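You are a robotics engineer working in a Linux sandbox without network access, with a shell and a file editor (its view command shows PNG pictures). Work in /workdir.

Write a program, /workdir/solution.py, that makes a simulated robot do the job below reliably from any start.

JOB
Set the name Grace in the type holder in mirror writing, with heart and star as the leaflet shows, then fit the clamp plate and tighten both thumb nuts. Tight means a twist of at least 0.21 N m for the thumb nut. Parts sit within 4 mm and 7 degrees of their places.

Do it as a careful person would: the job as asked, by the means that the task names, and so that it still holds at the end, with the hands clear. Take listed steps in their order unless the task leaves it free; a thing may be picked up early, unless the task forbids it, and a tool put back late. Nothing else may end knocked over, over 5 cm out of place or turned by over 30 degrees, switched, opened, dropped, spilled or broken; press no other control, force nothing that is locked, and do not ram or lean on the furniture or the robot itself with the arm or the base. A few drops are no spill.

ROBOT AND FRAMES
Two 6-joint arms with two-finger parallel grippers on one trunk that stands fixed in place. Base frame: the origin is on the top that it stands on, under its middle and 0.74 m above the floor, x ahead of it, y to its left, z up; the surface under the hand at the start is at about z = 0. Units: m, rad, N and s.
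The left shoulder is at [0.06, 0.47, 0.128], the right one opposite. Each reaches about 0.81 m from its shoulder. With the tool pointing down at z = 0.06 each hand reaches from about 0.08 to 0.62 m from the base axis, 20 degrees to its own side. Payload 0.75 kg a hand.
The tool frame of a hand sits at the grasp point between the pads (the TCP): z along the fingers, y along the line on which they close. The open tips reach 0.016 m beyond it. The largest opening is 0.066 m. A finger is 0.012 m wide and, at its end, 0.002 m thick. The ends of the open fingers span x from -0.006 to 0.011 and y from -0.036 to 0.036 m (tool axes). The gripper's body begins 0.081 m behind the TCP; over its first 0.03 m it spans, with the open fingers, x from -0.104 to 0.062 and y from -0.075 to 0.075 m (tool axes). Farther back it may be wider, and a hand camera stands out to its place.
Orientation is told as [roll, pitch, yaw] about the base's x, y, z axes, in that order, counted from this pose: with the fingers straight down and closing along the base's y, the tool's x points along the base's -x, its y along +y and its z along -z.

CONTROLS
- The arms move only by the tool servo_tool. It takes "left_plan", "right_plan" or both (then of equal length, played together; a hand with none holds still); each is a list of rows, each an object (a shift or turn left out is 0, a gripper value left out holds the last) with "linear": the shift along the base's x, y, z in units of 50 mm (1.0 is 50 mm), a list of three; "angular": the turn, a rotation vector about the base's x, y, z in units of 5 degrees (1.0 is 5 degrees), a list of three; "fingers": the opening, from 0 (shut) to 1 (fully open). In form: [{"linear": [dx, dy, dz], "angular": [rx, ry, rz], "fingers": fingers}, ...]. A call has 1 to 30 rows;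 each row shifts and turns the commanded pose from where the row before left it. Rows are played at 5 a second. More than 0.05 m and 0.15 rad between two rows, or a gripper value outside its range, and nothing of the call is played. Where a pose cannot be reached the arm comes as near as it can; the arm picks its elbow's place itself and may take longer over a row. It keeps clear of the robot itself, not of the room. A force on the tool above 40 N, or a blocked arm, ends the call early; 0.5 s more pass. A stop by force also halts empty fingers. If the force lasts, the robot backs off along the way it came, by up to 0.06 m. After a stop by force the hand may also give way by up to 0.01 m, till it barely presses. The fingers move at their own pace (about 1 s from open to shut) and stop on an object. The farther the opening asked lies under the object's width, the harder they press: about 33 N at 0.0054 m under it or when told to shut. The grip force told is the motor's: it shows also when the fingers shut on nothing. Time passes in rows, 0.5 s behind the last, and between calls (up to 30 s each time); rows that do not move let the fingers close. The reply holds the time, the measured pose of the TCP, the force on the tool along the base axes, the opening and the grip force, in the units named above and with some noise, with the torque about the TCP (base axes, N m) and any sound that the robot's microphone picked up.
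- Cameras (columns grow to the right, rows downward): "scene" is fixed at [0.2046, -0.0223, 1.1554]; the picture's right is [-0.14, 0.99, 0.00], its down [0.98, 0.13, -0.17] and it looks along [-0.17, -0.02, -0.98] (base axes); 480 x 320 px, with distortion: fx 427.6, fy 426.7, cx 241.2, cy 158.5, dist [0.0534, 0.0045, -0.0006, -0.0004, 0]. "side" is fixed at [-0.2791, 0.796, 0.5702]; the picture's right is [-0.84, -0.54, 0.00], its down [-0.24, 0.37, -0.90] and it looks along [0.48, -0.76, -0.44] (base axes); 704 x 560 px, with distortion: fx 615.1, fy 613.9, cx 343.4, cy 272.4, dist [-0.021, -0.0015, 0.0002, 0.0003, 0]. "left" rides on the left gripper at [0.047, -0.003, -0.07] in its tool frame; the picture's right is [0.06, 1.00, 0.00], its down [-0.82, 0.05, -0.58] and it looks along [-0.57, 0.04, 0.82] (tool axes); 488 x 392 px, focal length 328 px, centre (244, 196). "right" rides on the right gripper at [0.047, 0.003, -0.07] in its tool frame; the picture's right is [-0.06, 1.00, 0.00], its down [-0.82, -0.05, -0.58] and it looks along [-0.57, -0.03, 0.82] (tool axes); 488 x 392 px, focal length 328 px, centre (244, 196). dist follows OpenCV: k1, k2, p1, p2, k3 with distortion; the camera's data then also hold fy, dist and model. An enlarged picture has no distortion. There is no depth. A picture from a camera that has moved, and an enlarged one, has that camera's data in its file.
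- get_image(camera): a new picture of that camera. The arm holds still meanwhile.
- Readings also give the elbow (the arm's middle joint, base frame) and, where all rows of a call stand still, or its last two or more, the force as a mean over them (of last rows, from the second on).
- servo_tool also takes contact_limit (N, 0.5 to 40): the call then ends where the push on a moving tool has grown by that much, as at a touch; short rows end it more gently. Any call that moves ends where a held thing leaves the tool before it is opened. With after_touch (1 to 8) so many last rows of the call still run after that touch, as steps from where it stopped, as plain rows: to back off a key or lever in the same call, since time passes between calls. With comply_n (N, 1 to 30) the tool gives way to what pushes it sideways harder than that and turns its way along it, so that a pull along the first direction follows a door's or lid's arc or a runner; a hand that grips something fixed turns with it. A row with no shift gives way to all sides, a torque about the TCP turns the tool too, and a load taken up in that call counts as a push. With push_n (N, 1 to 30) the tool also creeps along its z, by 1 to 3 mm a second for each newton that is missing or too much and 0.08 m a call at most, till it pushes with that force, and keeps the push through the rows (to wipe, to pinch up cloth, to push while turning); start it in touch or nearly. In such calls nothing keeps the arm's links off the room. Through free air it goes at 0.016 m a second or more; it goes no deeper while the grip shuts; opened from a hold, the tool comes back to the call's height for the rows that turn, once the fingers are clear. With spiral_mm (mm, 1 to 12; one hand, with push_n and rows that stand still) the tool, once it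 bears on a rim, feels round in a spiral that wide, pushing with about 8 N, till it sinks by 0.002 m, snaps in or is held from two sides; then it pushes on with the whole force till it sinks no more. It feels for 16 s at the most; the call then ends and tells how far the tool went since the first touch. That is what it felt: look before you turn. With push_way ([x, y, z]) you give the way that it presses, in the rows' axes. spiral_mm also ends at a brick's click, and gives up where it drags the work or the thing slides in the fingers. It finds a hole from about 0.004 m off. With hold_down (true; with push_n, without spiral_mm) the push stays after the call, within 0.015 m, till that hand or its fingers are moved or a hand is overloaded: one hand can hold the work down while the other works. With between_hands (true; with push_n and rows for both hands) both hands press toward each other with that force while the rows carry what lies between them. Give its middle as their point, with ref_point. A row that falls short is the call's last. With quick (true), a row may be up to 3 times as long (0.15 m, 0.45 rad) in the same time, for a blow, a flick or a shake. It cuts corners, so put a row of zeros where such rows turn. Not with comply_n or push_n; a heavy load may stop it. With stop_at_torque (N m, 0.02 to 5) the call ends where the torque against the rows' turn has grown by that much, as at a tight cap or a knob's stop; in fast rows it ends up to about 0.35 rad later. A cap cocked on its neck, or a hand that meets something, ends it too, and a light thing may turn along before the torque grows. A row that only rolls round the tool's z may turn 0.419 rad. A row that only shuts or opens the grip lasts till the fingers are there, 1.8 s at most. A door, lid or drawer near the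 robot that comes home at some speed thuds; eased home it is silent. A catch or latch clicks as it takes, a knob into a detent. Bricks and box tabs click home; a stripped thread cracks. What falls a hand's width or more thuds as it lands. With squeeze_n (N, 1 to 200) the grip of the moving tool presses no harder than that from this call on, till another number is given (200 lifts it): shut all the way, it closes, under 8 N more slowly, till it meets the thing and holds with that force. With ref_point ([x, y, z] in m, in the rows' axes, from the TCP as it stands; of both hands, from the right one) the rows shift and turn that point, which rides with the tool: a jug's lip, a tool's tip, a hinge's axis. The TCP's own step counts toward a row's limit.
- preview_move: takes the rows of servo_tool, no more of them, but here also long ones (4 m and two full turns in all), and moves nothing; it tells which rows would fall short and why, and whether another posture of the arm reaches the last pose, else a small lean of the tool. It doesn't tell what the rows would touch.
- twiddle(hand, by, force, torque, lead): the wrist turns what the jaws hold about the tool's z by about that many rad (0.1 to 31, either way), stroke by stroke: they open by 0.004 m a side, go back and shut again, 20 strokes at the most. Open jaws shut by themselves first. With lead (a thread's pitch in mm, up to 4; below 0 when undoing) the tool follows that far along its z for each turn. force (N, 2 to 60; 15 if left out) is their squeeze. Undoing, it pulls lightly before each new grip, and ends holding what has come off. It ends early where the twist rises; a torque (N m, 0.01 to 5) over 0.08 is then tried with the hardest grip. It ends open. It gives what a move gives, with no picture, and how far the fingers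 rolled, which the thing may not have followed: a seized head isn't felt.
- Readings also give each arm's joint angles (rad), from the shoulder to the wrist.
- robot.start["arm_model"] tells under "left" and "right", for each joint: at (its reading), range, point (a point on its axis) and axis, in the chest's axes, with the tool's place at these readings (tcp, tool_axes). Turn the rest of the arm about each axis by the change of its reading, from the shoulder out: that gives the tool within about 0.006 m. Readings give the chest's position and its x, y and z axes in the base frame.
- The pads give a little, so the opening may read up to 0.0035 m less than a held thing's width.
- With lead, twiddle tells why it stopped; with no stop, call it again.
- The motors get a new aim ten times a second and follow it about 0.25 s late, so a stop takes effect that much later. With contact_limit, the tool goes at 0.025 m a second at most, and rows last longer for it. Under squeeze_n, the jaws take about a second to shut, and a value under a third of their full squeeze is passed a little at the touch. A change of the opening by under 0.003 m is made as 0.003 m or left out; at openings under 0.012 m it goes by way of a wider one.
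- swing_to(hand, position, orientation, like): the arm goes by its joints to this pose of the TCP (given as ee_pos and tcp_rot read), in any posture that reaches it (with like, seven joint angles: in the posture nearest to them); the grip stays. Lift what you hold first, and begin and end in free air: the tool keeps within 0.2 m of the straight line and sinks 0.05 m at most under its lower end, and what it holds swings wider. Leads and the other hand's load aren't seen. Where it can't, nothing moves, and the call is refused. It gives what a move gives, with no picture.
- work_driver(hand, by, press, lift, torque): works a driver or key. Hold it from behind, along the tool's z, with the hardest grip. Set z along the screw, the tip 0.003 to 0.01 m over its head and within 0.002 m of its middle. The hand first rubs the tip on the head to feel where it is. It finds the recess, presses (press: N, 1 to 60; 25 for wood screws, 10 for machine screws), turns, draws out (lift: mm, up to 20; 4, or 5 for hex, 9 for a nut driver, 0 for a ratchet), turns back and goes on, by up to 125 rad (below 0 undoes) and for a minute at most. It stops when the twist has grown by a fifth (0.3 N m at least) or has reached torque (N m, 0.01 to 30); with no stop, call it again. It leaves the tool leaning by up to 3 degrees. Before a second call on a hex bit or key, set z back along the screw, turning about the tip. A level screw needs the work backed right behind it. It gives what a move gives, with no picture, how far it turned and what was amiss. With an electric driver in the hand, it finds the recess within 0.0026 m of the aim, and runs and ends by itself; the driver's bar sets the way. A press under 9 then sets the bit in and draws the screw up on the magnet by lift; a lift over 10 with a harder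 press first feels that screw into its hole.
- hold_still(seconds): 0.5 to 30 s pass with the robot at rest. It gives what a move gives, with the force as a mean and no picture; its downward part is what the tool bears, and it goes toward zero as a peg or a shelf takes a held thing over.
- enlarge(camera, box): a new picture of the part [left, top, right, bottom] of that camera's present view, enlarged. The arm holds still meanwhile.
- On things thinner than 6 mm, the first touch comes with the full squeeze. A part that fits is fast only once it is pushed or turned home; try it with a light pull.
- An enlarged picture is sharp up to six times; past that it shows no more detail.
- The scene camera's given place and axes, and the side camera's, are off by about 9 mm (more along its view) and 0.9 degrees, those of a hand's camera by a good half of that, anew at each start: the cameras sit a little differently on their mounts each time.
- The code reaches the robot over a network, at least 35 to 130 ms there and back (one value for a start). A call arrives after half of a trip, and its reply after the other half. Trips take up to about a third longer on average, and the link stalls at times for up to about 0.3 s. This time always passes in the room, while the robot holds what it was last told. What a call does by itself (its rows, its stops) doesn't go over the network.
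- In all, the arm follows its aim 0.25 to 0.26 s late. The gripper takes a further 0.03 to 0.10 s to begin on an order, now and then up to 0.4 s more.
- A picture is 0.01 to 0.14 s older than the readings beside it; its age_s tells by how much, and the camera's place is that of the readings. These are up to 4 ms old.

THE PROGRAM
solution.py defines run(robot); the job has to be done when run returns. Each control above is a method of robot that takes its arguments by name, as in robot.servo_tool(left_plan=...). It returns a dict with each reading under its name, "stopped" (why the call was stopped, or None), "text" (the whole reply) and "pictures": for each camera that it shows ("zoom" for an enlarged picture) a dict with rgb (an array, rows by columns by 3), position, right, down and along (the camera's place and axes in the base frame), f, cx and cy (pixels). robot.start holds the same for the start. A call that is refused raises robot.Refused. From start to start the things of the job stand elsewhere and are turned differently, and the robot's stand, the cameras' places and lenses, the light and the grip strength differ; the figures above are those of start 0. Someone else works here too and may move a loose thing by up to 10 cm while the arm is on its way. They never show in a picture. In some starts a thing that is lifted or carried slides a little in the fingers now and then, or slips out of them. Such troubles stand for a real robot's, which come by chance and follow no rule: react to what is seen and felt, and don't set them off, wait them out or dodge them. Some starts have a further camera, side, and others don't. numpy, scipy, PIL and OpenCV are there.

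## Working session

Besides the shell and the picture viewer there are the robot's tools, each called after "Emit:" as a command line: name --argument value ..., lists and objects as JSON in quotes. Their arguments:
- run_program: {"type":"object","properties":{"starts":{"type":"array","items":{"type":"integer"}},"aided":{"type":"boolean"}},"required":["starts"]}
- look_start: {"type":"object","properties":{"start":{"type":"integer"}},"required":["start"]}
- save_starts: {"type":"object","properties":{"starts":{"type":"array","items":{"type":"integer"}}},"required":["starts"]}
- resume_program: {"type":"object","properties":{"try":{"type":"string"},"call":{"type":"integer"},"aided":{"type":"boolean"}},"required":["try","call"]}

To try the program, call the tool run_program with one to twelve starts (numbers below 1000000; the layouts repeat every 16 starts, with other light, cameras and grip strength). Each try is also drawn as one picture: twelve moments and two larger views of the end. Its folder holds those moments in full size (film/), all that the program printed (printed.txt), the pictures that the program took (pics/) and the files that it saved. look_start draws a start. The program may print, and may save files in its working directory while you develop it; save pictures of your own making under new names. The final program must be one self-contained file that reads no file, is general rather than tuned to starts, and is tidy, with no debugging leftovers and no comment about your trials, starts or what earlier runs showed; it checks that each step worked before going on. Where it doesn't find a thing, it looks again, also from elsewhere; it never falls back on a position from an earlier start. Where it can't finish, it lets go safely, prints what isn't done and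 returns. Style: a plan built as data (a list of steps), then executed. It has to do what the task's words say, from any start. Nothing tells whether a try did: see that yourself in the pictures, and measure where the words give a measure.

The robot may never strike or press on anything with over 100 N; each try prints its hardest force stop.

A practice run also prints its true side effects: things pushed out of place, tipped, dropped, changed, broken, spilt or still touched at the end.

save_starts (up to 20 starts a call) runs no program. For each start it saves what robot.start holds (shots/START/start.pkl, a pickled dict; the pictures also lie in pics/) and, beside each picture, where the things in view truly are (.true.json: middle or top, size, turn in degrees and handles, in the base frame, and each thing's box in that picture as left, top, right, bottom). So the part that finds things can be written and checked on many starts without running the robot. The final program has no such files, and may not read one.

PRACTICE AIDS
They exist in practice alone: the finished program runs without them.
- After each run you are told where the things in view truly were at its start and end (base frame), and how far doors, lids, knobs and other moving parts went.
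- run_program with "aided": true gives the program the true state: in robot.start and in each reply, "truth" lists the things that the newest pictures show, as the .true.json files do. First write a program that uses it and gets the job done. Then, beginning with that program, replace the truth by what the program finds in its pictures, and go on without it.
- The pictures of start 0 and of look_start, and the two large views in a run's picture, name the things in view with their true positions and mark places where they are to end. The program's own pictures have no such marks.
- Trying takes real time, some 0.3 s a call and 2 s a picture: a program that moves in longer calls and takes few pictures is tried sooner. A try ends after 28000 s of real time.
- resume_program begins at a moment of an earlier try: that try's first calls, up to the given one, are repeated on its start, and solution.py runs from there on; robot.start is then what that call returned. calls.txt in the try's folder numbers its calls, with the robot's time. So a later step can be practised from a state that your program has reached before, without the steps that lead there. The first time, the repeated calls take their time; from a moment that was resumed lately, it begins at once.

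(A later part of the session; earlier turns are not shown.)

```bash
cd /workdir && cat src/50_map.py src/70_survey.py; cat dev/tail.py
```

```text
# ------------------------------------------------------------------ the map

# A picture, who took it, where its carrier was read to be, how that reading errs, and the camera's pose on it.
Sight = namedtuple("Sight", "view sensor reading lever mount")


class Map:
    """One Kalman filter over the poses of the things and the errors of the arms and cameras that see them."""

    def __init__(self):
        self.slots, self.poses = {}, {}
        self.errors, self.covariance = np.zeros(0), np.zeros((0, 0))

    def enter(self, name, covariance):
        """Give an entry this uncertainty, untied from all the others."""
        if name not in self.slots:
            self.slots[name] = len(self.errors) + np.arange(len(covariance))
            self.errors = np.r_[self.errors, np.zeros(len(covariance))]
            self.covariance = block_diag(self.covariance, covariance)
        self.fade(name, 0, covariance)

    def fade(self, name, kept, covariance):
        """Keep only this part of what is known of an entry; the rest returns to the given uncertainty."""
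        slot = self.slots[name]
        self.errors[slot] *= kept
        self.covariance[slot] *= kept
        self.covariance[:, slot] *= kept
        self.covariance[np.ix_(slot, slot)] += (1 - kept ** 2) * covariance

    def loosen(self, name, covariance):
        self.covariance[np.ix_(self.slots[name], self.slots[name])] += covariance

    def put(self, name, pose, doubt):
        self.poses[name] = pose
        self.enter(name, doubt)

    def put_on(self, base, name, offset, doubt):
        """Enter a thing by its pose on another one, whose uncertainty it shares."""
        self.put(name, self.poses[base] @ offset, doubt)
        carry, back = np.eye(len(self.errors)), invert(offset)
        lever = np.kron(np.eye(2), back[:3, :3])
        lever[:3, 3:] = np.cross(np.eye(3), back[:3, 3]) @ back[:3, :3]
        carry[np.ix_(self.slots[name], self.slots[base])] = lever
        self.covariance = carry @ self.covariance @ carry.T

    def error_of(self, sensor, lever):
        """How far the truth lies from a reading. The lever holds a matrix for each entry that it depends on."""
        return sum(matrix @ self.errors[self.slots[sensor, part]] for part, matrix in lever.items())

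    def carrier(self, sight):
        """The true pose of what carried the camera."""
        return moved(sight.reading, self.error_of(sight.sensor, sight.lever))

    def camera(self, sight):
        return self.carrier(sight) @ sight.mount

    def expect(self, name, sight):
        """The thing's pose before the camera, its uncertainty, and how it depends on the entries."""
        pose, carrier = self.poses[name], self.carrier(sight)
        along = np.kron(np.eye(2), pose[:3, :3].T)
        along[:3, 3:] = pose[:3, :3].T @ np.cross(np.eye(3), carrier[:3, 3] - pose[:3, 3])
        slope = np.zeros((6, len(self.errors)))
        slope[:, self.slots[name]] = np.eye(6)
        for part, matrix in sight.lever.items():
            slope[:, self.slots[sight.sensor, part]] = -along @ matrix
        doubt = slope @ self.covariance @ slope.T + spread(0.1, 0.15)
        return invert(carrier @ sight.mount) @ pose, doubt, slope

    def sighted(self, name, sight, pose, doubt):
        """Enter a thing anew of which a picture shows only the direction and the yaw."""
        camera = self.camera(sight)
        ray = unit(apply(invert(pose), camera[:3, 3]))
        information = block_diag((np.eye(3) - np.outer(ray, ray)) / (2.5 * MM) ** 2, np.diag(Z / (2.5 * DEG) ** 2))
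        self.put(name, pose, doubt + spread((200, 200, 0), (0, 0, 30)))
        self.learn(name, sight, Fit(invert(camera) @ pose, 1.0, 0, information))

    def learn(self, name, sight, found):
        """Take in a fit that was made with the expected pose and its uncertainty."""
        guess, doubt, slope = self.expect(name, sight)
        tie = self.covariance @ slope.T
        self.errors += tie @ np.linalg.solve(doubt, untwist(invert(guess) @ found.pose))
        self.covariance -= tie @ np.linalg.solve(np.eye(6) + found.information @ doubt, found.information) @ tie.T
        self.covariance = (self.covariance + self.covariance.T) / 2
        for thing in self.poses:
            self.poses[thing] = self.poses[thing] @ twist(self.errors[self.slots[thing]])
            self.errors[self.slots[thing]] = 0


# ------------------------------------------------------------------ finding things on the table

CHART, CHART_SIZE = shift(0.2, 0, 24 * MM), (280, 420)
COARSE, FINE = 3 * MM, 0.75 * MM

# How things look from above: each area has its colour, its outline and the outline of what is left out of it.
SKETCHES = {
    "holder": [("red", oblong(70 * MM, 14 * MM) + (195 * MM, 0), None),
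               ("teal", oblong(250 * MM, 68 * MM), oblong(*HOLDER_SIZE))],
    "plate": [("blue", oblong(*PLATE_SIZE), oblong(*PLATE_WINDOW)),
              ("not blue", oblong(120 * MM, 12 * MM), None),
              ("not blue", oblong(250 * MM, 62 * MM), oblong(*PLATE_SIZE))],
    "nut": [("black", ring(12 * MM), None), ("ground", ring(25 * MM), ring(18 * MM)),
            ("not black", ring(22 * MM), ring(17 * MM))],
    "type": [("not ground", ring(9 * MM), None), ("ground", ring(31 * MM), ring(23 * MM))],
    "fallen type": [("brass", ring(9 * MM), None), ("not brass", ring(19 * MM), ring(15 * MM))],
    "fallen nut": [("black", ring(6 * MM), None), ("not black", ring(21 * MM), ring(16 * MM))],
}
# Glyphs that any bright spot resembles have to match this well.
PLAIN_GLYPHS = {"heart": 0.77, "star": 0.75}


def enlargements(robot, camera, whole, pose):
    """Enlarged pictures that together show what the whole view, from this pose, holds of the working area."""
    size = np.array(whole.clear.shape[::-1])
    count = math.ceil(np.clip(pose[2, 3] / whole.focal / FINE, 3, 5))
    x, y = np.meshgrid(*(np.linspace(-0.47, 0.47, 24) * cells * COARSE for cells in CHART_SIZE))
    pixels = whole.project(apply(invert(pose) @ CHART, np.dstack([x, y, 0 * x]).reshape(-1, 3)))
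    for tile in np.unique(pixels[whole.shows(pixels)] * count // size, axis=0):
        corners = np.clip(np.array([tile, tile + 1]) * size / count + [[-2], [2]], 0, size)
        yield View(robot.enlarge(camera=camera, box=corners.round().astype(int).ravel().tolist())["pictures"]["zoom"])


def paint(size, grain, outer, inner=None):
    """A square mask of the area between two outlines."""
    mask = np.zeros((size, size), np.uint8)
    for outline, value in ((outer, 255), (inner, 0)):
        if outline is not None:
            cv2.fillPoly(mask, [np.round((outline / grain + (size - 1) / 2) * 16).astype(np.int32)], value, shift=4)
    return mask.astype(np.float32) / 255


def face_of(name):
    """A type's top as a small picture: the bright glyph on its dark ground, with a grey margin."""
    outline, *holes = TYPES[name].loops
    ground, glyph = (paint(192, FINE / 6, shape) for shape in (oblong(TYPES[name].width - MM, TYPE_BODY - MM), outline))
    face = 0.45 * (1 - ground) + glyph - sum(paint(192, FINE / 6, hole) for hole in holes)
    return cv2.GaussianBlur(cv2.resize(face, (32, 32), interpolation=cv2.INTER_AREA), (0, 0), 0.7)


def against_table(image, middle):
    """How much redder, bluer and lighter than the table each cell is. Most of the middle part is bare table.
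    An overexposed channel is made up from the next one, by the colour of the table where it lies in shade."""
    logs, clipped = np.log(image + 8), image > 248
    light, whole = logs.mean(2), middle & ~clipped.any(2)
    usual = np.quantile(light[middle], 0.75)
    if clipped[middle, 2].mean() < 0.3:
        clipped &= ~clipped[..., 2:]
    table = np.median(logs[whole & (light >= min(usual - 0.15, np.quantile(light[whole], 0.95)))], axis=0)
    for channel in (1, 0):
        restored = np.maximum(logs[..., channel], logs[..., channel + 1] + table[channel] - table[channel + 1])
        logs[..., channel] = np.where(clipped[..., channel], restored, logs[..., channel])
    red, green, blue = np.moveaxis(logs - table, 2, 0)
    return red - green, blue - green, logs.mean(2) - np.quantile(logs.mean(2)[middle], 0.75)


class Chart:
    """Pictures taken from one camera pose, laid flat on the table, with a map for each kind of colour."""

    def __init__(self, views, camera):
        self.eye, size = camera[:3, 3], tuple(round(cells * COARSE / FINE) for cells in CHART_SIZE)
        self.image = np.zeros((*size[::-1], 3), np.float32)
        for view in views:
            image, clear = view.flatten(invert(camera) @ CHART, size, FINE)
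            self.image[clear] = image[clear]
        self.places = self.place_of(np.dstack(np.meshgrid(*map(np.arange, CHART_SIZE))))
        cells = cv2.resize(self.image, CHART_SIZE, interpolation=cv2.INTER_AREA)
        shown = cells.mean(2) > 1
        red, blue, light = against_table(cells, shown & (abs(self.places[..., 0] - 0.15) < 0.2))
        kinds = {"table": (abs(red) < 0.06) & (blue > -0.08) & (blue < 0.045) & (light > -0.75),
                 "wood": (red - blue > 0.15) & (red > 0) & (red < 0.3) & (blue > -0.36) & (blue < 0) & (light > -0.9),
                 "red": (red > 0.45) & (blue > -0.15), "teal": (red < -0.16) & (blue < -0.9 * red),
                 "blue": (blue - red > 0.3) & (blue > 0.2) & (blue > -0.9 * red),
                 "brass": (red > 0) & (blue < -0.55)}
        kinds["black"] = (light < -0.77) & (blue > -0.03) & ~(kinds["teal"] | kinds["blue"] | kinds["red"])
        kinds["ground"] = kinds["table"] | kinds["wood"]
        kinds.update({"not " + kind: ~mask for kind, mask in kinds.items()})
        self.kinds = {kind: (mask & shown).astype(np.float32) for kind, mask in kinds.items()}
        self.holder = list(self.matches("holder", np.arange(180) * 2 * DEG, 0.2, 1))

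    @staticmethod
    def place_of(cells):
        flat = (np.asarray(cells) - (np.array(CHART_SIZE) - 1) / 2) * COARSE
        return apply(CHART, np.insert(flat, 2, 0, axis=-1))

    def share(self, kind, outer, inner, yaw=0.0):
        """For each cell, how much of this area round it has this kind of colour."""
        turned = [None if outline is None else outline @ spin(Z, -yaw)[:2, :2] for outline in (outer, inner)]
        mask = paint(2 * math.ceil(abs(turned[0]).max() / COARSE) + 1, COARSE, *turned)
        return cv2.filter2D(self.kinds[kind], -1, mask / mask.sum(), borderType=cv2.BORDER_CONSTANT)

    def matches(self, sketch, yaws, least, most):
        """Cell and yaw of the best matches with a sketch."""
        scores = np.array([np.prod([self.share(*area, yaw) for area in SKETCHES[sketch]], axis=0) for yaw in yaws])
        best = scores.max(0)
        for _ in range(most):
            _, score, _, (column, row) = cv2.minMaxLoc(best)
            if score < least:
                return
            cv2.circle(best, (column, row), 8, 0, -1)
            yield np.array([column, row]), yaws[scores[:, row, column].argmax()]

    def stand(self, cell, yaw, floor, height):
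        """The pose of a thing whose top, at this height over its floor, shows in this cell."""
        ray = self.place_of(cell) - self.eye
        return level(self.eye + ray * (floor + height - self.eye[2]) / ray[2] - height * Z, yaw)

    def floor_at(self, cell):
        """The level on which a thing in this cell stands: the wooden case or the table."""
        column, row = np.round(cell).astype(int)
        return CASE_FLOOR * (self.share("wood", ring(28 * MM), ring(18 * MM))[row, column] > 0.4)

    def holders(self):
        return [self.stand(*match, HOLDER_LEVEL, -10 * MM) for match in self.holder]

    def plates(self):
        return [self.stand(*match, 8 * MM, PLATE_HEIGHT)
                for match in self.matches("plate", np.arange(90) * 2 * DEG, 0.35, 1)]

    def patches(self, sketch, least, most):
        """The places of small things that match a sketch."""
        return [self.stand(cell, 90 * DEG, self.floor_at(cell), 13 * MM)
                for cell, _ in self.matches(sketch, [0.0], least, most)]

    def glyphs(self):
        """The matches with a type's face near the places where a type may be: margin, name, cell and yaw."""
        faces, bright = {name: face_of(name) for name in TYPES}, self.image[..., :2].sum(2)
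        dither = np.indices((80, 80), np.float32).sum(0) % 2 * 10
        cells = [(cell, 0.7) for cell, _ in self.matches("type", [0.0], 0.3, 90)]
        cells += [(cell + spin(Z, yaw)[:2, :2] @ offset * MM / COARSE, 0.8) for cell, yaw in self.holder
                  for offset in product(range(-110, 111, 20), (-12, 12))]
        for yaw in np.arange(72) * 5 * DEG:
            turn = spin(Z, yaw)[:2, :2]
            for cell, least in cells:
                corner = (cell + 0.5) * COARSE / FINE - 0.5 - turn @ (39.5, 39.5)
                patch = cv2.warpAffine(bright, np.c_[turn, corner], (80, 80), flags=BACKWARD) + dither
                for name, face in faces.items():
                    _, score, _, at = cv2.minMaxLoc(cv2.matchTemplate(patch, face, cv2.TM_CCOEFF_NORMED))
                    margin = score - max(least, PLAIN_GLYPHS.get(name, 0))
                    if margin > 0:
                        yield margin, name, cell + turn @ np.subtract(at, 24) * FINE / COARSE, yaw

    def types(self):
        """The pose of each type, told from the others by its glyph."""
        found, taken = {}, []
        for _, name, cell, yaw in sorted(self.glyphs(), key=lambda match: -match[0]):
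            if all(math.dist(cell, other) * COARSE > 11 * MM for other in taken):
                taken.append(cell)
                found.setdefault(name, self.stand(cell, yaw, self.floor_at(cell), TYPE_HEIGHT))
        return found

    def way_out(self, pose):
        """The direction in which most of the open ground near a thing lies."""
        offsets = (self.places - pose[:3, 3]) * (1, 1, 0)
        distances = np.linalg.norm(offsets, axis=2)
        ground = self.kinds["wood" if self.floor_at(cv2.minMaxLoc(distances)[2]) else "table"] > 0
        return unit(offsets[ground & (distances < 55 * MM)].sum(0))

    def free_spot(self, shoulders, enough):
        """A place on the bare table that these arms reach well, with enough room if possible, and that room."""
        bare = cv2.medianBlur(self.kinds["table"].astype(np.uint8), 3)
        room = cv2.distanceTransform(bare, cv2.DIST_L2, 5) * COARSE
        from_trunk = np.linalg.norm(self.places[..., :2], axis=2) - 0.1
        stretch = np.max([np.linalg.norm(self.places - shoulder, axis=2) for shoulder in shoulders], axis=0)
        strain = 0.1 * abs(stretch - 0.36) + np.maximum(stretch - (REACH - 40 * MM), 0)
        merit = np.minimum(np.minimum(room, from_trunk), enough) - strain - (self.places[..., 0] < 0.1)
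        row, column = np.unravel_index(merit.argmax(), merit.shape)
        return self.stand((column, row), -90 * DEG, 0, 0), room[row, column]


# ---- dev only
import pickle as _pickle, time as _time, traceback as _tb, base64 as _b64, zlib as _z
np.set_printoptions(precision=2, suppress=True, linewidth=200)
def mmdeg(v): return np.r_[v[:3]*1e3, np.degrees(v[3:])]
class _Log:
    def __init__(s, robot):
        s.r=robot; s.log=[('start',{},s.strip(robot.start))]; s.start=robot.start; s.Refused=robot.Refused; s.notes=[]; s.last=robot.start; s.lines=[]; s.base=globals().get('BASE',0)
    def strip(s, r):
        d=dict(r); d['pictures']={c:{k:v for k,v in p.items() if k!='rgb'} for c,p in r.get('pictures',{}).items()}; return d
    def __getattr__(s, name):
        def f(**k):
            try: r=getattr(s.r,name)(**k)
            except s.Refused as e:
                s.log.append((name,k,{'refused':str(e)})); s.say('REFUSED',name,e); raise
            s.log.append((name,k,s.strip(r)))
            if 'time' in r: s.last=r
            if r.get('stopped') or name=='swing_to' or (name!='preview_move' and 'out of reach' in r.get('text','')) or 'sound' in r.get('text',''): s.say('  !',name,r.get('stopped'),[l for l in r['text'].split('\n') if 'sound' in l or 'rolled' in l])
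            return r
        return f
    def say(s,*a): s.lines.append('%d t%.0f '%(len(s.log)-1,s.last.get('time',0))+' '.join(str(x) for x in a))
    def save(s): _pickle.dump((s.log,s.notes),open('log.pkl','wb')); open('trace.txt','w').write('\n'.join(s.lines)+'\n')
_locate=locate
def locate(shape,view,guess,doubt,screens=()):
    t=_time.process_time(); f=_locate(shape,view,guess,doubt,screens)
    nm=lambda sh:next(k for k,v in {**TYPES,**{k:v for k,v in globals().items() if isinstance(v,Shape)},**{k:v for k,v in SHAPES.items() if ' on its ' in k}}.items() if v is sh)
    LOG.notes.append(dict(kind='fit',call=len(LOG.log)-1,shape=nm(shape),guess=guess,doubt=doubt,fit=tuple(f),screens=[(nm(a),b) for a,b in screens],clear=cv2.imencode('.png',view.clear)[1],cpu=_time.process_time()-t))
    return f
def _trace(cls,name,show):
    f=getattr(cls,name)
    def g(self,*a,**k):
        r=f(self,*a,**k); LOG.say(' ',name,*show(self,r,*a)); return r
    setattr(cls,name,g)
def _fits(): return ' '.join('%s%.2f'%(n['shape'][:2],n['fit'][1]) for n in LOG.notes if n['kind']=='fit' and n['call']==len(LOG.log)-1)
_trace(Hands,'go',lambda s,r,arm,anchor,goal,marks:(arm.side[0],anchor,(goal[:3,3]*1e3).round(1),'miss',mmdeg(r).round(1),'F',LOG.last.get(arm.side+'_ft_force'),_fits()))
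_trace(Hands,'pick',lambda s,r,arm,name,*a:(arm.side,name,r,mmdeg(untwist(DOWN@arm.hold)).round(1),arm.opening))
_trace(Hands,'put_down',lambda s,r,arm,*a:(arm.side,*a[:1],LOG.last[arm.side+'_ft_force']))
def _best():
    N=[n for n in LOG.notes if n['kind']=='fit' and n['call']==len(LOG.log)-1]; b={}
    for x,y in zip(N[::2],N[1::2]): b[x['shape'][-4:]]=max(b.get(x['shape'][-4:],(0,)),(round((x['fit'][1]+y['fit'][1])/2,2),round(x['fit'][1],2),round(y['fit'][1],2)))
    return b
_trace(Hands,'inspect',lambda s,r,name:(r,mmdeg(untwist(s.world.poses[r])).round(),_best()))
_trace(Hands,'take_in',lambda s,r,chart,sight,w:(sorted(s.known),'unsure',s.unsure,'room %s'%np.round(list(s.room.values()),3),[s.world.poses[k][:2,3].round(2) for k in('spot','yard') if k in s.world.poses],''))
_trace(Hands,'drag',lambda s,r,arm,name:(name,s.chart.way_out(s.world.poses[name]),[l[2].get(arm.side+'_ft_force') for l in LOG.log[-4:]]))
_trace(Job,'stroke',lambda s,r,name,*a:(name,r,mmdeg(untwist(s.in_holder(name))).round(1),_fits(),'tool',mmdeg(s.world.errors[s.world.slots['right','tool']]).round(2),'sag',(s.right.sag*1e3).round()))
_trace(Job,'hover',lambda s,r,*a:(_fits(),'rowX',np.array([s.in_holder(n)[0,3]*1e3 for n in s.placed if n in ROW]).round(1)))
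_enter=Job.enter
def _e(s,entry,*a): LOG.say('  enter',(entry[:3,3]*1e3).round(1)); return _enter(s,entry,*a)
Job.enter=_e
_trace(Job,'check',lambda s,r,name,goal,*a:(name,mmdeg(gap(goal,s.in_holder(name))).round(1),_fits()))
_trace(Arm,'roll',lambda s,r,a:(round(a/DEG),'T',round(s.torque,2),'F',LOG.last['right_ft_force'],'pos',(s.reading[:3,3]*1e3).round(1),np.degrees(s.reading[:2,2]).round(1),s.opening))
_print=print
def print(*a): LOG.say('##',*a); _print(LOG.lines[-1][:220])
def _state(job): return dict(world=job.world.__dict__,arms=[{k:v for k,v in a.__dict__.items() if k not in('robot','world')} for a in job.arms],job={k:v for k,v in job.__dict__.items() if k not in('robot','world','arms','left','right','chart')})
_attempt=attempt
def attempt(job,words,action,name):
    LOG.say('STEP',words); LOG.notes.append(dict(kind='state',call=len(LOG.log)-1+LOG.base,step=words,state=_pickle.dumps(_state(job))))
    r=_attempt(job,words,action,name); LOG.save(); return r
if 'STATE' in globals():
    def _init(job,robot):
        S=_pickle.loads(_z.decompress(_b64.b64decode(STATE))); job.robot=robot; job.world=Map(); job.world.__dict__.update(S['world']); job.unsure=set(); job.__dict__.update(S['job']); job.barren=defaultdict(list); job.room=job.room if isinstance(job.room,dict) else dict(spot=job.room,yard=.15)
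        job.arms=job.left,job.right=[Arm.__new__(Arm) for _ in range(2)]
        for a,d in zip(job.arms,S['arms']): a.__dict__.update(d,robot=robot,world=job.world)
        if 'LOST' in globals():
            for a in job.arms:
                a.note(robot.start); a.aim=a.angles; a.command=a.chain(a.angles+a.sag)[0]; a.adrift=True
            a=getattr(job,LOST[0]); a.load=LOST[1]; a.hold=invert(HALF_TURN@grasp_of(LOST[1])); a.settle(); a.grip(0); job.recover()
    Job.__init__=_init; PLAN=PLAN[([p[0] for p in PLAN]+['clear the hands']).index(STEP):]
if 'UNTIL' in globals(): PLAN=PLAN[:[p[0] for p in PLAN].index(UNTIL)+1]
_run=run
def run(robot):
    global LOG
    LOG=_Log(robot)
    try: _run(LOG)
    except Exception: _print(_tb.format_exc())
    finally:
        LOG.save(); _print('calls',len(LOG.log),'time',LOG.last['time'],'cpu',round(_time.process_time(),1))
```

Emit:
run_program --starts '[164,165,166,167,168,169,170,171,172,173,174,175]'

```text
start 164: the program ran to its end; ended at 963 s after 809 calls; force stops 0; side effects: none; picture: runs/061_start164/film.png
truly, at the start (base frame, m): star type middle [0.135, 0.094, 0.017], turned -83.0 degrees; letter e type middle [0.174, 0.209, 0.017], turned -86.0 degrees; letter c type middle [0.238, 0.106, 0.017], turned -83.0 degrees; letter a type middle [0.226, 0.215, 0.017], turned -86.0 degrees; letter r type middle [0.123, 0.203, 0.017], turned -86.0 degrees; letter g type middle [0.181, 0.154, 0.017], turned -80.0 degrees; heart type middle [0.129, 0.148, 0.017], turned -80.0 degrees; clamp plate middle [0.327, -0.387, 0.011], turned -89.0 degrees; thumb nut middle [0.176, -0.331, 0.008], turned -6.0 degrees; thumb nut middle [0.374, -0.129, 0.008], turned 11.0 degrees; type holder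 middle [0.25, -0.213, 0.024], turned -90.0 degrees; letter b type middle [0.232, 0.16, 0.017], turned -80.0 degrees; leaflet middle [0.579, -0.151, 0.133], turned -86.0 degrees; letter k type middle [0.187, 0.1, 0.017], turned -83.0 degrees; type case middle [0.181, 0.154, 0.004], turned -83.0 degrees; plate rest middle [0.36, -0.32, 0.007], turned -90.0 degrees
truly, at the end (base frame, m): star type middle [0.249, -0.097, 0.03], turned -90.0 degrees; letter e type middle [0.249, -0.115, 0.03], turned -90.0 degrees; letter c type middle [0.249, -0.131, 0.03], turned -90.0 degrees; letter a type middle [0.249, -0.148, 0.03], turned -90.0 degrees; letter r type middle [0.249, -0.166, 0.03], turned -90.0 degrees; letter g type middle [0.249, -0.184, 0.03], turned -90.0 degrees; heart type middle [0.249, -0.203, 0.03], turned -90.0 degrees; clamp plate middle [0.249, -0.15, 0.029], turned -90.0 degrees; thumb nut middle [0.249, -0.248, 0.039], turned -72.0 degrees; thumb nut middle [0.249, -0.053, 0.039], turned -92.0 degrees; type holder middle [0.249, -0.213, 0.024], turned -90.0 degrees; letter b type middle [0.232, 0.16, 0.017], turned -80.0 degrees; type case middle [0.181, 0.154, 0.004], turned -83.0 degrees; plate rest middle [0.36, -0.32, 0.007], turned -90.0 degrees; letter k type middle [0.187, 0.1, 0.017], turned -83.0 degrees; leaflet middle [0.579, -0.151, 0.133], turned -86.0 degrees
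Done.

start 165: the program ran to its end; ended at 1105 s after 883 calls; force stops 0; side effects: none; picture: runs/061_start165/film.png
truly, at the start (base frame, m): star type middle [0.157, 0.084, 0.017], turned -103.0 degrees; letter e type middle [0.232, 0.18, 0.017], turned -106.0 degrees; letter c type middle [0.259, 0.061, 0.017], turned -103.0 degrees; letter a type middle [0.283, 0.168, 0.017], turned -106.0 degrees; letter r type middle [0.181, 0.191, 0.017], turned -106.0 degrees; letter g type middle [0.22, 0.126, 0.017], turned -100.0 degrees; heart type middle [0.169, 0.137, 0.017], turned -100.0 degrees; clamp plate middle [0.291, -0.335, 0.016], turned -76.0 degrees; thumb nut middle [0.038, -0.32, 0.008], turned -103.0 degrees; thumb nut middle [0.231, -0.166, 0.008], turned -53.0 degrees; leaflet middle [0.474, -0.148, 0.133], turned -86.0 degrees; plate rest middle [0.302, -0.249, 0.007], turned -87.0 degrees; letter b type middle [0.271, 0.115, 0.017], turned -100.0 degrees; type holder middle [0.15, -0.213, 0.024], turned -90.0 degrees; letter k type middle [0.208, 0.072, 0.017], turned -103.0 degrees; type case middle [0.22, 0.126, 0.004], turned -103.0 degrees
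truly, at the end (base frame, m): star type middle [0.149, -0.097, 0.03], turned -91.0 degrees; letter e type middle [0.15, -0.115, 0.03], turned -90.0 degrees; letter c type middle [0.15, -0.131, 0.03], turned -90.0 degrees; letter a type middle [0.15, -0.148, 0.03], turned -90.0 degrees; letter r type middle [0.15, -0.166, 0.03], turned -90.0 degrees; letter g type middle [0.15, -0.184, 0.03], turned -90.0 degrees; heart type middle [0.15, -0.203, 0.03], turned -90.0 degrees; clamp plate middle [0.149, -0.15, 0.029], turned -90.0 degrees; thumb nut middle [0.149, -0.248, 0.039], turned -54.0 degrees; thumb nut middle [0.15, -0.053, 0.039], turned 172.0 degrees; type holder middle [0.149, -0.213, 0.024], turned -90.0 degrees; plate rest middle [0.301, -0.25, 0.007], turned -87.0 degrees; type case middle [0.22, 0.126, 0.004], turned -103.0 degrees; letter b type middle [0.271, 0.115, 0.017], turned -100.0 degrees; letter k type middle [0.208, 0.072, 0.017], turned -103.0 degrees; leaflet middle [0.474, -0.148, 0.133], turned -86.0 degrees
set the type E: the left arm was stopped: stopped in row 7 (left hand): the held thing left the tool; the commanded pose is now the measured one
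Done.

start 166: the program ran to its end; ended at 1133 s after 922 calls; force stops 0; side effects: none; picture: runs/061_start166/film.png
truly, at the start (base frame, m): star type middle [0.213, 0.08, 0.017], turned -111.0 degrees; letter e type middle [0.3, 0.165, 0.017], turned -114.0 degrees; letter c type middle [0.31, 0.044, 0.017], turned -111.0 degrees; letter a type middle [0.349, 0.147, 0.017], turned -114.0 degrees; letter r type middle [0.252, 0.183, 0.017], turned -114.0 degrees; letter g type middle [0.281, 0.114, 0.017], turned -108.0 degrees; heart type middle [0.232, 0.132, 0.017], turned -108.0 degrees; clamp plate middle [0.354, -0.367, 0.016], turned 103.0 degrees; thumb nut middle [0.086, -0.197, 0.008], turned 130.0 degrees; thumb nut middle [0.424, -0.107, 0.008], turned 77.0 degrees; letter b type middle [0.33, 0.095, 0.017], turned -108.0 degrees; type case middle [0.281, 0.114, 0.004], turned -111.0 degrees; type holder middle [0.25, -0.213, 0.024], turned -90.0 degrees; letter k type middle [0.262, 0.062, 0.017], turned -111.0 degrees; plate rest middle [0.333, -0.337, 0.007], turned -97.0 degrees; leaflet middle [0.566, -0.262, 0.133], turned -86.0 degrees
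truly, at the end (base frame, m): star type middle [0.25, -0.097, 0.03], turned -90.0 degrees; letter e type middle [0.25, -0.115, 0.03], turned -90.0 degrees; letter c type middle [0.25, -0.131, 0.03], turned -90.0 degrees; letter a type middle [0.25, -0.148, 0.03], turned -90.0 degrees; letter r type middle [0.25, -0.166, 0.03], turned -90.0 degrees; letter g type middle [0.25, -0.184, 0.03], turned -90.0 degrees; heart type middle [0.25, -0.202, 0.03], turned -90.0 degrees; clamp plate middle [0.25, -0.151, 0.029], turned 90.0 degrees; thumb nut middle [0.25, -0.248, 0.039], turned -11.0 degrees; thumb nut middle [0.25, -0.053, 0.039], turned -31.0 degrees; type holder middle [0.25, -0.213, 0.024], turned -90.0 degrees; plate rest middle [0.333, -0.337, 0.007], turned -97.0 degrees; type case middle [0.281, 0.114, 0.004], turned -111.0 degrees; letter b type middle [0.33, 0.095, 0.017], turned -108.0 degrees; letter k type middle [0.262, 0.062, 0.017], turned -111.0 degrees; leaflet middle [0.566, -0.262, 0.133], turned -86.0 degrees
set the type star: the left arm was stopped: stopped in row 5 (left hand): the held thing left the tool; the commanded pose is now the measured one
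set the type heart: heart is not where it was
Done.

start 167: the program ran to its end; ended at 1044 s after 851 calls; force stops 0; side effects: none; picture: runs/061_start167/film.png
truly, at the start (base frame, m): star type middle [0.211, 0.08, 0.017], turned -104.0 degrees; letter e type middle [0.288, 0.174, 0.017], turned -107.0 degrees; letter c type middle [0.312, 0.055, 0.017], turned -104.0 degrees; letter a type middle [0.338, 0.162, 0.017], turned -107.0 degrees; letter r type middle [0.237, 0.186, 0.017], turned -107.0 degrees; letter g type middle [0.275, 0.121, 0.017], turned -101.0 degrees; heart type middle [0.224, 0.133, 0.017], turned -101.0 degrees; clamp plate middle [0.379, -0.292, 0.011], turned 87.0 degrees; thumb nut middle [0.203, -0.265, 0.008], turned 57.0 degrees; thumb nut middle [0.123, -0.281, 0.008], turned -15.0 degrees; letter b type middle [0.325, 0.109, 0.017], turned -101.0 degrees; type case middle [0.275, 0.121, 0.004], turned -104.0 degrees; letter k type middle [0.262, 0.067, 0.017], turned -104.0 degrees; type holder middle [0.3, -0.263, 0.024], turned -90.0 degrees; leaflet middle [0.592, -0.203, 0.133], turned -93.0 degrees; plate rest middle [0.41, -0.37, 0.007], turned -90.0 degrees
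truly, at the end (base frame, m): star type middle [0.3, -0.146, 0.03], turned -90.0 degrees; letter e type middle [0.3, -0.164, 0.03], turned -90.0 degrees; letter c type middle [0.3, -0.18, 0.03], turned -90.0 degrees; letter a type middle [0.3, -0.198, 0.03], turned -90.0 degrees; letter r type middle [0.3, -0.216, 0.03], turned -90.0 degrees; letter g type middle [0.3, -0.233, 0.03], turned -90.0 degrees; heart type middle [0.3, -0.253, 0.03], turned -90.0 degrees; clamp plate middle [0.3, -0.199, 0.029], turned 90.0 degrees; thumb nut middle [0.3, -0.103, 0.039], turned -54.0 degrees; thumb nut middle [0.3, -0.298, 0.039], turned -101.0 degrees; type holder middle [0.3, -0.263, 0.024], turned -90.0 degrees; type case middle [0.275, 0.121, 0.004], turned -104.0 degrees; plate rest middle [0.41, -0.37, 0.007], turned -90.0 degrees; letter b type middle [0.325, 0.109, 0.017], turned -101.0 degrees; letter k type middle [0.262, 0.067, 0.017], turned -104.0 degrees; leaflet middle [0.592, -0.203, 0.133], turned -93.0 degrees
set the type star: star is not where it was
Done.

start 168: the program ran to its end; ended at 1049 s after 843 calls; force stops 0; side effects: none; picture: runs/061_start168/film.png
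truly, at the start (base frame, m): star type middle [0.256, 0.016, 0.017], turned -86.0 degrees; letter e type middle [0.299, 0.13, 0.017], turned -89.0 degrees; letter c type middle [0.36, 0.024, 0.017], turned -86.0 degrees; letter a type middle [0.351, 0.134, 0.017], turned -89.0 degrees; letter r type middle [0.247, 0.126, 0.017], turned -89.0 degrees; letter g type middle [0.303, 0.075, 0.017], turned -83.0 degrees; heart type middle [0.252, 0.071, 0.017], turned -83.0 degrees; clamp plate middle [0.295, -0.481, 0.016], turned -99.0 degrees; thumb nut middle [0.285, -0.187, 0.008], turned 20.0 degrees; thumb nut middle [0.085, -0.224, 0.008], turned -33.0 degrees; letter b type middle [0.355, 0.079, 0.017], turned -83.0 degrees; type case middle [0.303, 0.075, 0.004], turned -86.0 degrees; letter k type middle [0.308, 0.02, 0.017], turned -86.0 degrees; type holder middle [0.2, -0.263, 0.024], turned -90.0 degrees; leaflet middle [0.515, -0.171, 0.133], turned -91.0 degrees; plate rest middle [0.291, -0.386, 0.007], turned -86.0 degrees
truly, at the end (base frame, m): star type middle [0.2, -0.147, 0.03], turned -90.0 degrees; letter e type middle [0.2, -0.165, 0.03], turned -90.0 degrees; letter c type middle [0.2, -0.181, 0.03], turned -90.0 degrees; letter a type middle [0.2, -0.198, 0.03], turned -90.0 degrees; letter r type middle [0.2, -0.216, 0.03], turned -90.0 degrees; letter g type middle [0.2, -0.234, 0.03], turned -90.0 degrees; heart type middle [0.2, -0.252, 0.03], turned -90.0 degrees; clamp plate middle [0.2, -0.2, 0.029], turned -90.0 degrees; thumb nut middle [0.199, -0.298, 0.039], turned -73.0 degrees; thumb nut middle [0.199, -0.103, 0.039], turned -176.0 degrees; type holder middle [0.199, -0.263, 0.024], turned -90.0 degrees; plate rest middle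 [0.291, -0.386, 0.007], turned -86.0 degrees; type case middle [0.303, 0.075, 0.004], turned -86.0 degrees; letter b type middle [0.355, 0.079, 0.017], turned -83.0 degrees; leaflet middle [0.515, -0.171, 0.133], turned -91.0 degrees; letter k type middle [0.308, 0.02, 0.017], turned -86.0 degrees
set the type A: A is not where it was
Done.

start 169: the program ran to its end; ended at 1058 s after 859 calls; force stops 0; side effects: none; picture: runs/061_start169/film.png
truly, at the start (base frame, m): star type middle [0.208, 0.04, 0.017], turned -54.0 degrees; letter e type middle [0.186, 0.16, 0.017], turned -57.0 degrees; letter c type middle [0.293, 0.101, 0.017], turned -54.0 degrees; letter a type middle [0.228, 0.19, 0.017], turned -57.0 degrees; letter r type middle [0.144, 0.13, 0.017], turned -57.0 degrees; letter g type middle [0.218, 0.115, 0.017], turned -51.0 degrees; heart type middle [0.176, 0.085, 0.017], turned -51.0 degrees; clamp plate middle [0.405, -0.259, 0.011], turned -97.0 degrees; thumb nut middle [0.188, -0.453, 0.008], turned -53.0 degrees; thumb nut middle [0.203, -0.348, 0.008], turned 120.0 degrees; letter k type middle [0.25, 0.071, 0.017], turned -54.0 degrees; letter b type middle [0.26, 0.146, 0.017], turned -51.0 degrees; type holder middle [0.3, -0.263, 0.024], turned -90.0 degrees; type case middle [0.218, 0.115, 0.004], turned -54.0 degrees; plate rest middle [0.383, -0.3, 0.007], turned -92.0 degrees; leaflet middle [0.619, -0.259, 0.133], turned -87.0 degrees
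truly, at the end (base frame, m): star type middle [0.3, -0.146, 0.03], turned -90.0 degrees; letter e type middle [0.3, -0.164, 0.03], turned -90.0 degrees; letter c type middle [0.3, -0.18, 0.03], turned -90.0 degrees; letter a type middle [0.3, -0.198, 0.03], turned -90.0 degrees; letter r type middle [0.3, -0.216, 0.03], turned -90.0 degrees; letter g type middle [0.3, -0.233, 0.03], turned -90.0 degrees; heart type middle [0.3, -0.253, 0.03], turned -90.0 degrees; clamp plate middle [0.3, -0.199, 0.029], turned -90.0 degrees; thumb nut middle [0.3, -0.102, 0.039], turned -32.0 degrees; thumb nut middle [0.299, -0.298, 0.039], turned 66.0 degrees; type holder middle [0.299, -0.263, 0.024], turned -90.0 degrees; letter b type middle [0.26, 0.146, 0.017], turned -51.0 degrees; plate rest middle [0.383, -0.3, 0.007], turned -92.0 degrees; type case middle [0.218, 0.115, 0.004], turned -54.0 degrees; letter k type middle [0.25, 0.071, 0.017], turned -54.0 degrees; leaflet middle [0.619, -0.259, 0.133], turned -87.0 degrees
set the type C: the left arm was stopped: stopped in row 4 (left hand): the held thing left the tool; the commanded pose is now the measured one
set the type heart: the left arm was stopped: stopped in row 7 (left hand): the held thing left the tool; the commanded pose is now the measured one
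Done.

start 170: the program ran to its end; ended at 1012 s after 774 calls; force stops 0; side effects: none; picture: runs/061_start170/film.png
truly, at the start (base frame, m): star type middle [0.209, 0.04, 0.017], turned -61.0 degrees; letter e type middle [0.201, 0.161, 0.017], turned -64.0 degrees; letter c type middle [0.3, 0.09, 0.017], turned -61.0 degrees; letter a type middle [0.246, 0.186, 0.017], turned -64.0 degrees; letter r type middle [0.155, 0.135, 0.017], turned -64.0 degrees; letter g type middle [0.227, 0.113, 0.017], turned -58.0 degrees; heart type middle [0.182, 0.088, 0.017], turned -58.0 degrees; clamp plate middle [0.41, -0.135, 0.003], turned -85.0 degrees; thumb nut middle [0.148, -0.37, 0.008], turned -171.0 degrees; thumb nut middle [0.485, -0.223, 0.008], turned -71.0 degrees; letter k type middle [0.254, 0.065, 0.017], turned -61.0 degrees; type holder middle [0.3, -0.263, 0.024], turned -90.0 degrees; letter b type middle [0.273, 0.138, 0.017], turned -58.0 degrees; type case middle [0.227, 0.113, 0.004], turned -61.0 degrees; plate rest middle [0.41, -0.37, 0.007], turned -90.0 degrees; leaflet middle [0.641, -0.137, 0.133], turned -89.0 degrees
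truly, at the end (base frame, m): star type middle [0.3, -0.147, 0.03], turned -90.0 degrees; letter e type middle [0.3, -0.165, 0.03], turned -90.0 degrees; letter c type middle [0.3, -0.181, 0.03], turned -90.0 degrees; letter a type middle [0.3, -0.198, 0.03], turned -90.0 degrees; letter r type middle [0.3, -0.216, 0.03], turned -90.0 degrees; letter g type middle [0.3, -0.234, 0.03], turned -90.0 degrees; heart type middle [0.3, -0.254, 0.03], turned -90.0 degrees; clamp plate middle [0.3, -0.2, 0.029], turned -90.0 degrees; thumb nut middle [0.3, -0.298, 0.039], turned -112.0 degrees; thumb nut middle [0.299, -0.103, 0.039], turned -151.0 degrees; type holder middle [0.3, -0.263, 0.024], turned -90.0 degrees; letter b type middle [0.273, 0.138, 0.017], turned -58.0 degrees; type case middle [0.227, 0.113, 0.004], turned -61.0 degrees; plate rest middle [0.41, -0.37, 0.007], turned -90.0 degrees; letter k type middle [0.254, 0.065, 0.017], turned -61.0 degrees
Done.

start 171: the program ran to its end; ended at 1016 s after 824 calls; force stops 0; side effects: none; picture: runs/061_start171/film.png
truly, at the start (base frame, m): star type middle [0.269, -0.006, 0.017], turned -74.0 degrees; letter e type middle [0.289, 0.114, 0.017], turned -77.0 degrees; letter c type middle [0.369, 0.023, 0.017], turned -74.0 degrees; letter a type middle [0.339, 0.128, 0.017], turned -77.0 degrees; letter r type middle [0.239, 0.1, 0.017], turned -77.0 degrees; letter g type middle [0.304, 0.061, 0.017], turned -71.0 degrees; heart type middle [0.254, 0.047, 0.017], turned -71.0 degrees; clamp plate middle [0.431, -0.305, 0.011], turned -96.0 degrees; thumb nut middle [0.157, -0.206, 0.008], turned 173.0 degrees; thumb nut middle [0.385, -0.109, 0.008], turned 176.0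 degrees; type holder middle [0.3, -0.263, 0.024], turned -90.0 degrees; plate rest middle [0.41, -0.431, 0.007], turned -79.0 degrees; letter b type middle [0.354, 0.076, 0.017], turned -71.0 degrees; letter k type middle [0.319, 0.008, 0.017], turned -74.0 degrees; type case middle [0.304, 0.061, 0.004], turned -74.0 degrees; leaflet middle [0.641, -0.137, 0.133], turned -88.0 degrees
truly, at the end (base frame, m): star type middle [0.3, -0.147, 0.03], turned -90.0 degrees; letter e type middle [0.3, -0.165, 0.03], turned -90.0 degrees; letter c type middle [0.3, -0.181, 0.03], turned -90.0 degrees; letter a type middle [0.3, -0.198, 0.03], turned -90.0 degrees; letter r type middle [0.3, -0.216, 0.03], turned -90.0 degrees; letter g type middle [0.3, -0.234, 0.03], turned -90.0 degrees; heart type middle [0.3, -0.253, 0.03], turned -90.0 degrees; clamp plate middle [0.3, -0.2, 0.029], turned -90.0 degrees; thumb nut middle [0.299, -0.298, 0.039], turned 48.0 degrees; thumb nut middle [0.299, -0.103, 0.039], turned 69.0 degrees; type holder middle [0.299, -0.263, 0.024], turned -90.0 degrees; plate rest middle [0.41, -0.431, 0.007], turned -79.0 degrees; type case middle [0.304, 0.061, 0.004], turned -74.0 degrees; letter b type middle [0.354, 0.076, 0.017], turned -71.0 degrees; letter k type middle [0.319, 0.008, 0.017], turned -74.0 degrees
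set the type E: E is not where it was
Done.

start 172: the program ran to its end; ended at 1146 s after 977 calls; force stops 0; side effects: none; picture: runs/061_start172/film.png
truly, at the start (base frame, m): star type middle [0.156, 0.092, 0.017], turned -112.0 degrees; letter e type middle [0.246, 0.174, 0.017], turned -115.0 degrees; letter c type middle [0.252, 0.053, 0.017], turned -112.0 degrees; letter a type middle [0.294, 0.154, 0.017], turned -115.0 degrees; letter r type middle [0.198, 0.194, 0.017], turned -115.0 degrees; letter g type middle [0.225, 0.123, 0.017], turned -109.0 degrees; heart type middle [0.177, 0.143, 0.017], turned -109.0 degrees; clamp plate middle [0.349, -0.218, 0.012], turned 80.0 degrees; thumb nut middle [0.103, -0.179, 0.008], turned -106.0 degrees; thumb nut middle [0.263, -0.166, 0.008], turned -64.0 degrees; letter b type middle [0.273, 0.104, 0.017], turned -109.0 degrees; type case middle [0.225, 0.123, 0.004], turned -112.0 degrees; type holder middle [0.2, -0.263, 0.024], turned -90.0 degrees; leaflet middle [0.544, -0.234, 0.133], turned -91.0 degrees; letter k type middle [0.204, 0.072, 0.017], turned -112.0 degrees; plate rest middle [0.31, -0.37, 0.007], turned -90.0 degrees
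truly, at the end (base frame, m): star type middle [0.2, -0.147, 0.03], turned -90.0 degrees; letter e type middle [0.2, -0.165, 0.03], turned -90.0 degrees; letter c type middle [0.2, -0.181, 0.03], turned -90.0 degrees; letter a type middle [0.2, -0.199, 0.03], turned -90.0 degrees; letter r type middle [0.2, -0.216, 0.03], turned -90.0 degrees; letter g type middle [0.199, -0.234, 0.03], turned -90.0 degrees; heart type middle [0.199, -0.253, 0.03], turned -90.0 degrees; clamp plate middle [0.2, -0.201, 0.029], turned 90.0 degrees; thumb nut middle [0.199, -0.298, 0.039], turned 94.0 degrees; thumb nut middle [0.199, -0.103, 0.039], turned 171.0 degrees; type holder middle [0.199, -0.263, 0.024], turned -90.0 degrees; plate rest middle [0.31, -0.37, 0.007], turned -90.0 degrees; type case middle [0.225, 0.123, 0.004], turned -112.0 degrees; letter b type middle [0.273, 0.104, 0.017], turned -109.0 degrees; letter k type middle [0.204, 0.072, 0.017], turned -112.0 degrees; leaflet middle [0.544, -0.234, 0.133], turned -91.0 degrees
set the type star: star is not where it was
set the type R: the right arm was stopped: stopped in row 4 (right hand): the held thing left the tool; the commanded pose is now the measured one
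Done.

start 173: the program ran to its end; ended at 978 s after 784 calls; force stops 0; side effects: none; picture: runs/061_start173/film.png
truly, at the start (base frame, m): star type middle [0.233, -0.003, 0.017], turned -59.0 degrees; letter e type middle [0.221, 0.119, 0.017], turned -62.0 degrees; letter c type middle [0.322, 0.051, 0.017], turned -59.0 degrees; letter a type middle [0.266, 0.145, 0.017], turned -62.0 degrees; letter r type middle [0.177, 0.092, 0.017], turned -62.0 degrees; letter g type middle [0.25, 0.071, 0.017], turned -56.0 degrees; heart type middle [0.205, 0.045, 0.017], turned -56.0 degrees; clamp plate middle [0.433, -0.333, 0.016], turned 76.0 degrees; thumb nut middle [0.207, -0.167, 0.008], turned 159.0 degrees; thumb nut middle [0.204, -0.456, 0.008], turned 60.0 degrees; letter b type middle [0.294, 0.098, 0.017], turned -56.0 degrees; type holder middle [0.3, -0.263, 0.024], turned -90.0 degrees; letter k type middle [0.278, 0.024, 0.017], turned -59.0 degrees; type case middle [0.25, 0.071, 0.004], turned -59.0 degrees; plate rest middle [0.454, -0.314, 0.007], turned -91.0 degrees; leaflet middle [0.614, -0.282, 0.133], turned -92.0 degrees
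truly, at the end (base frame, m): star type middle [0.3, -0.147, 0.03], turned -90.0 degrees; letter e type middle [0.3, -0.165, 0.03], turned -90.0 degrees; letter c type middle [0.3, -0.181, 0.03], turned -90.0 degrees; letter a type middle [0.3, -0.198, 0.03], turned -90.0 degrees; letter r type middle [0.3, -0.216, 0.03], turned -90.0 degrees; letter g type middle [0.3, -0.234, 0.03], turned -90.0 degrees; heart type middle [0.3, -0.253, 0.03], turned -90.0 degrees; clamp plate middle [0.3, -0.2, 0.029], turned 90.0 degrees; thumb nut middle [0.299, -0.298, 0.039], turned 20.0 degrees; thumb nut middle [0.3, -0.103, 0.039], turned 106.0 degrees; type holder middle [0.3, -0.263, 0.024], turned -90.0 degrees; letter b type middle [0.294, 0.098, 0.017], turned -56.0 degrees; type case middle [0.25, 0.071, 0.004], turned -59.0 degrees; plate rest middle [0.454, -0.314, 0.007], turned -91.0 degrees; letter k type middle [0.278, 0.024, 0.017], turned -59.0 degrees; leaflet middle [0.614, -0.282, 0.133], turned -92.0 degrees
Done.

start 174: the program ran to its end; ended at 916 s after 755 calls; force stops 0; side effects: none; picture: runs/061_start174/film.png
truly, at the start (base frame, m): star type middle [0.179, 0.005, 0.017], turned -88.0 degrees; letter e type middle [0.226, 0.118, 0.017], turned -91.0 degrees; letter c type middle [0.283, 0.01, 0.017], turned -88.0 degrees; letter a type middle [0.278, 0.12, 0.017], turned -91.0 degrees; letter r type middle [0.174, 0.115, 0.017], turned -91.0 degrees; letter g type middle [0.228, 0.063, 0.017], turned -85.0 degrees; heart type middle [0.176, 0.06, 0.017], turned -85.0 degrees; clamp plate middle [0.427, -0.072, 0.003], turned 95.0 degrees; thumb nut middle [0.122, -0.114, 0.008], turned -29.0 degrees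; thumb nut middle [0.132, -0.359, 0.008], turned 171.0 degrees; letter b type middle [0.28, 0.065, 0.017], turned -85.0 degrees; type holder middle [0.3, -0.263, 0.024], turned -90.0 degrees; letter k type middle [0.231, 0.008, 0.017], turned -88.0 degrees; type case middle [0.228, 0.063, 0.004], turned -88.0 degrees; plate rest middle [0.41, -0.37, 0.007], turned -90.0 degrees; leaflet middle [0.627, -0.191, 0.133], turned -86.0 degrees
truly, at the end (base frame, m): star type middle [0.3, -0.147, 0.03], turned -90.0 degrees; letter e type middle [0.3, -0.165, 0.03], turned -90.0 degrees; letter c type middle [0.3, -0.181, 0.03], turned -90.0 degrees; letter a type middle [0.3, -0.198, 0.03], turned -90.0 degrees; letter r type middle [0.3, -0.216, 0.03], turned -90.0 degrees; letter g type middle [0.3, -0.234, 0.03], turned -90.0 degrees; heart type middle [0.3, -0.252, 0.03], turned -90.0 degrees; clamp plate middle [0.3, -0.201, 0.029], turned 90.0 degrees; thumb nut middle [0.3, -0.298, 0.039], turned -172.0 degrees; thumb nut middle [0.3, -0.103, 0.039], turned -153.0 degrees; type holder middle [0.3, -0.263, 0.024], turned -90.0 degrees; plate rest middle [0.41, -0.37, 0.007], turned -90.0 degrees; letter b type middle [0.28, 0.065, 0.017], turned -85.0 degrees; type case middle [0.228, 0.063, 0.004], turned -88.0 degrees; letter k type middle [0.231, 0.008, 0.017], turned -88.0 degrees
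Done.

start 175: the program ran to its end; ended at 1038 s after 828 calls; force stops 0; side effects: none; picture: runs/061_start175/film.png
truly, at the start (base frame, m): star type middle [0.181, 0.047, 0.017], turned -54.0 degrees; letter e type middle [0.159, 0.167, 0.017], turned -57.0 degrees; letter c type middle [0.265, 0.108, 0.017], turned -54.0 degrees; letter a type middle [0.201, 0.197, 0.017], turned -57.0 degrees; letter r type middle [0.117, 0.136, 0.017], turned -57.0 degrees; letter g type middle [0.191, 0.122, 0.017], turned -51.0 degrees; heart type middle [0.149, 0.092, 0.017], turned -51.0 degrees; clamp plate middle [0.371, -0.339, 0.016], turned -77.0 degrees; thumb nut middle [0.308, -0.179, 0.008], turned 97.0 degrees; thumb nut middle [0.168, -0.321, 0.008], turned 164.0 degrees; type holder middle [0.25, -0.213, 0.024], turned -90.0 degrees; plate rest middle [0.38, -0.262, 0.007], turned -97.0 degrees; letter b type middle [0.233, 0.153, 0.017], turned -51.0 degrees; leaflet middle [0.567, -0.14, 0.133], turned -94.0 degrees; letter k type middle [0.223, 0.077, 0.017], turned -54.0 degrees; type case middle [0.191, 0.122, 0.004], turned -54.0 degrees
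truly, at the end (base frame, m): star type middle [0.25, -0.096, 0.03], turned -90.0 degrees; letter e type middle [0.25, -0.113, 0.03], turned -90.0 degrees; letter c type middle [0.25, -0.129, 0.03], turned -90.0 degrees; letter a type middle [0.25, -0.147, 0.03], turned -90.0 degrees; letter r type middle [0.25, -0.165, 0.03], turned -90.0 degrees; letter g type middle [0.25, -0.183, 0.03], turned -90.0 degrees; heart type middle [0.25, -0.202, 0.03], turned -90.0 degrees; clamp plate middle [0.25, -0.149, 0.029], turned -90.0 degrees; thumb nut middle [0.249, -0.052, 0.039], turned -54.0 degrees; thumb nut middle [0.249, -0.247, 0.039], turned 110.0 degrees; type holder middle [0.249, -0.212, 0.024], turned -90.0 degrees; letter b type middle [0.233, 0.153, 0.017], turned -51.0 degrees; type case middle [0.191, 0.122, 0.004], turned -54.0 degrees; plate rest middle [0.385, -0.261, 0.007], turned -97.0 degrees; letter k type middle [0.223, 0.077, 0.017], turned -54.0 degrees; leaflet middle [0.567, -0.14, 0.133], turned -94.0 degrees
set the type R: the left arm was stopped: stopped in row 4 (left hand): the held thing left the tool; the commanded pose is now the measured one
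set the type R: R is not where it was
Done.
```

```bash
cd /workdir && cat src/*.py | cmp - solution.py && echo "solution.py == clean build"; ls runs/061_start164 runs/061_start164/film; tail -5 runs/061_start164/calls.txt | cut -c1-300
```

```text
solution.py == clean build
runs/061_start164:
calls.txt
film
film.png
pics
printed.txt
solution.py

runs/061_start164/film:
00_0s.png
01_42s.png
02_80s.png
03_118s.png
04_170s.png
05_239s.png
06_296s.png
07_412s.png
08_574s.png
09_709s.png
10_830s.png
11_963s.png
805 955.4 s get_image
806 956.4 s servo_tool
807 958.2 s servo_tool
808 960.4 s servo_tool
809 963.1 s servo_tool
```

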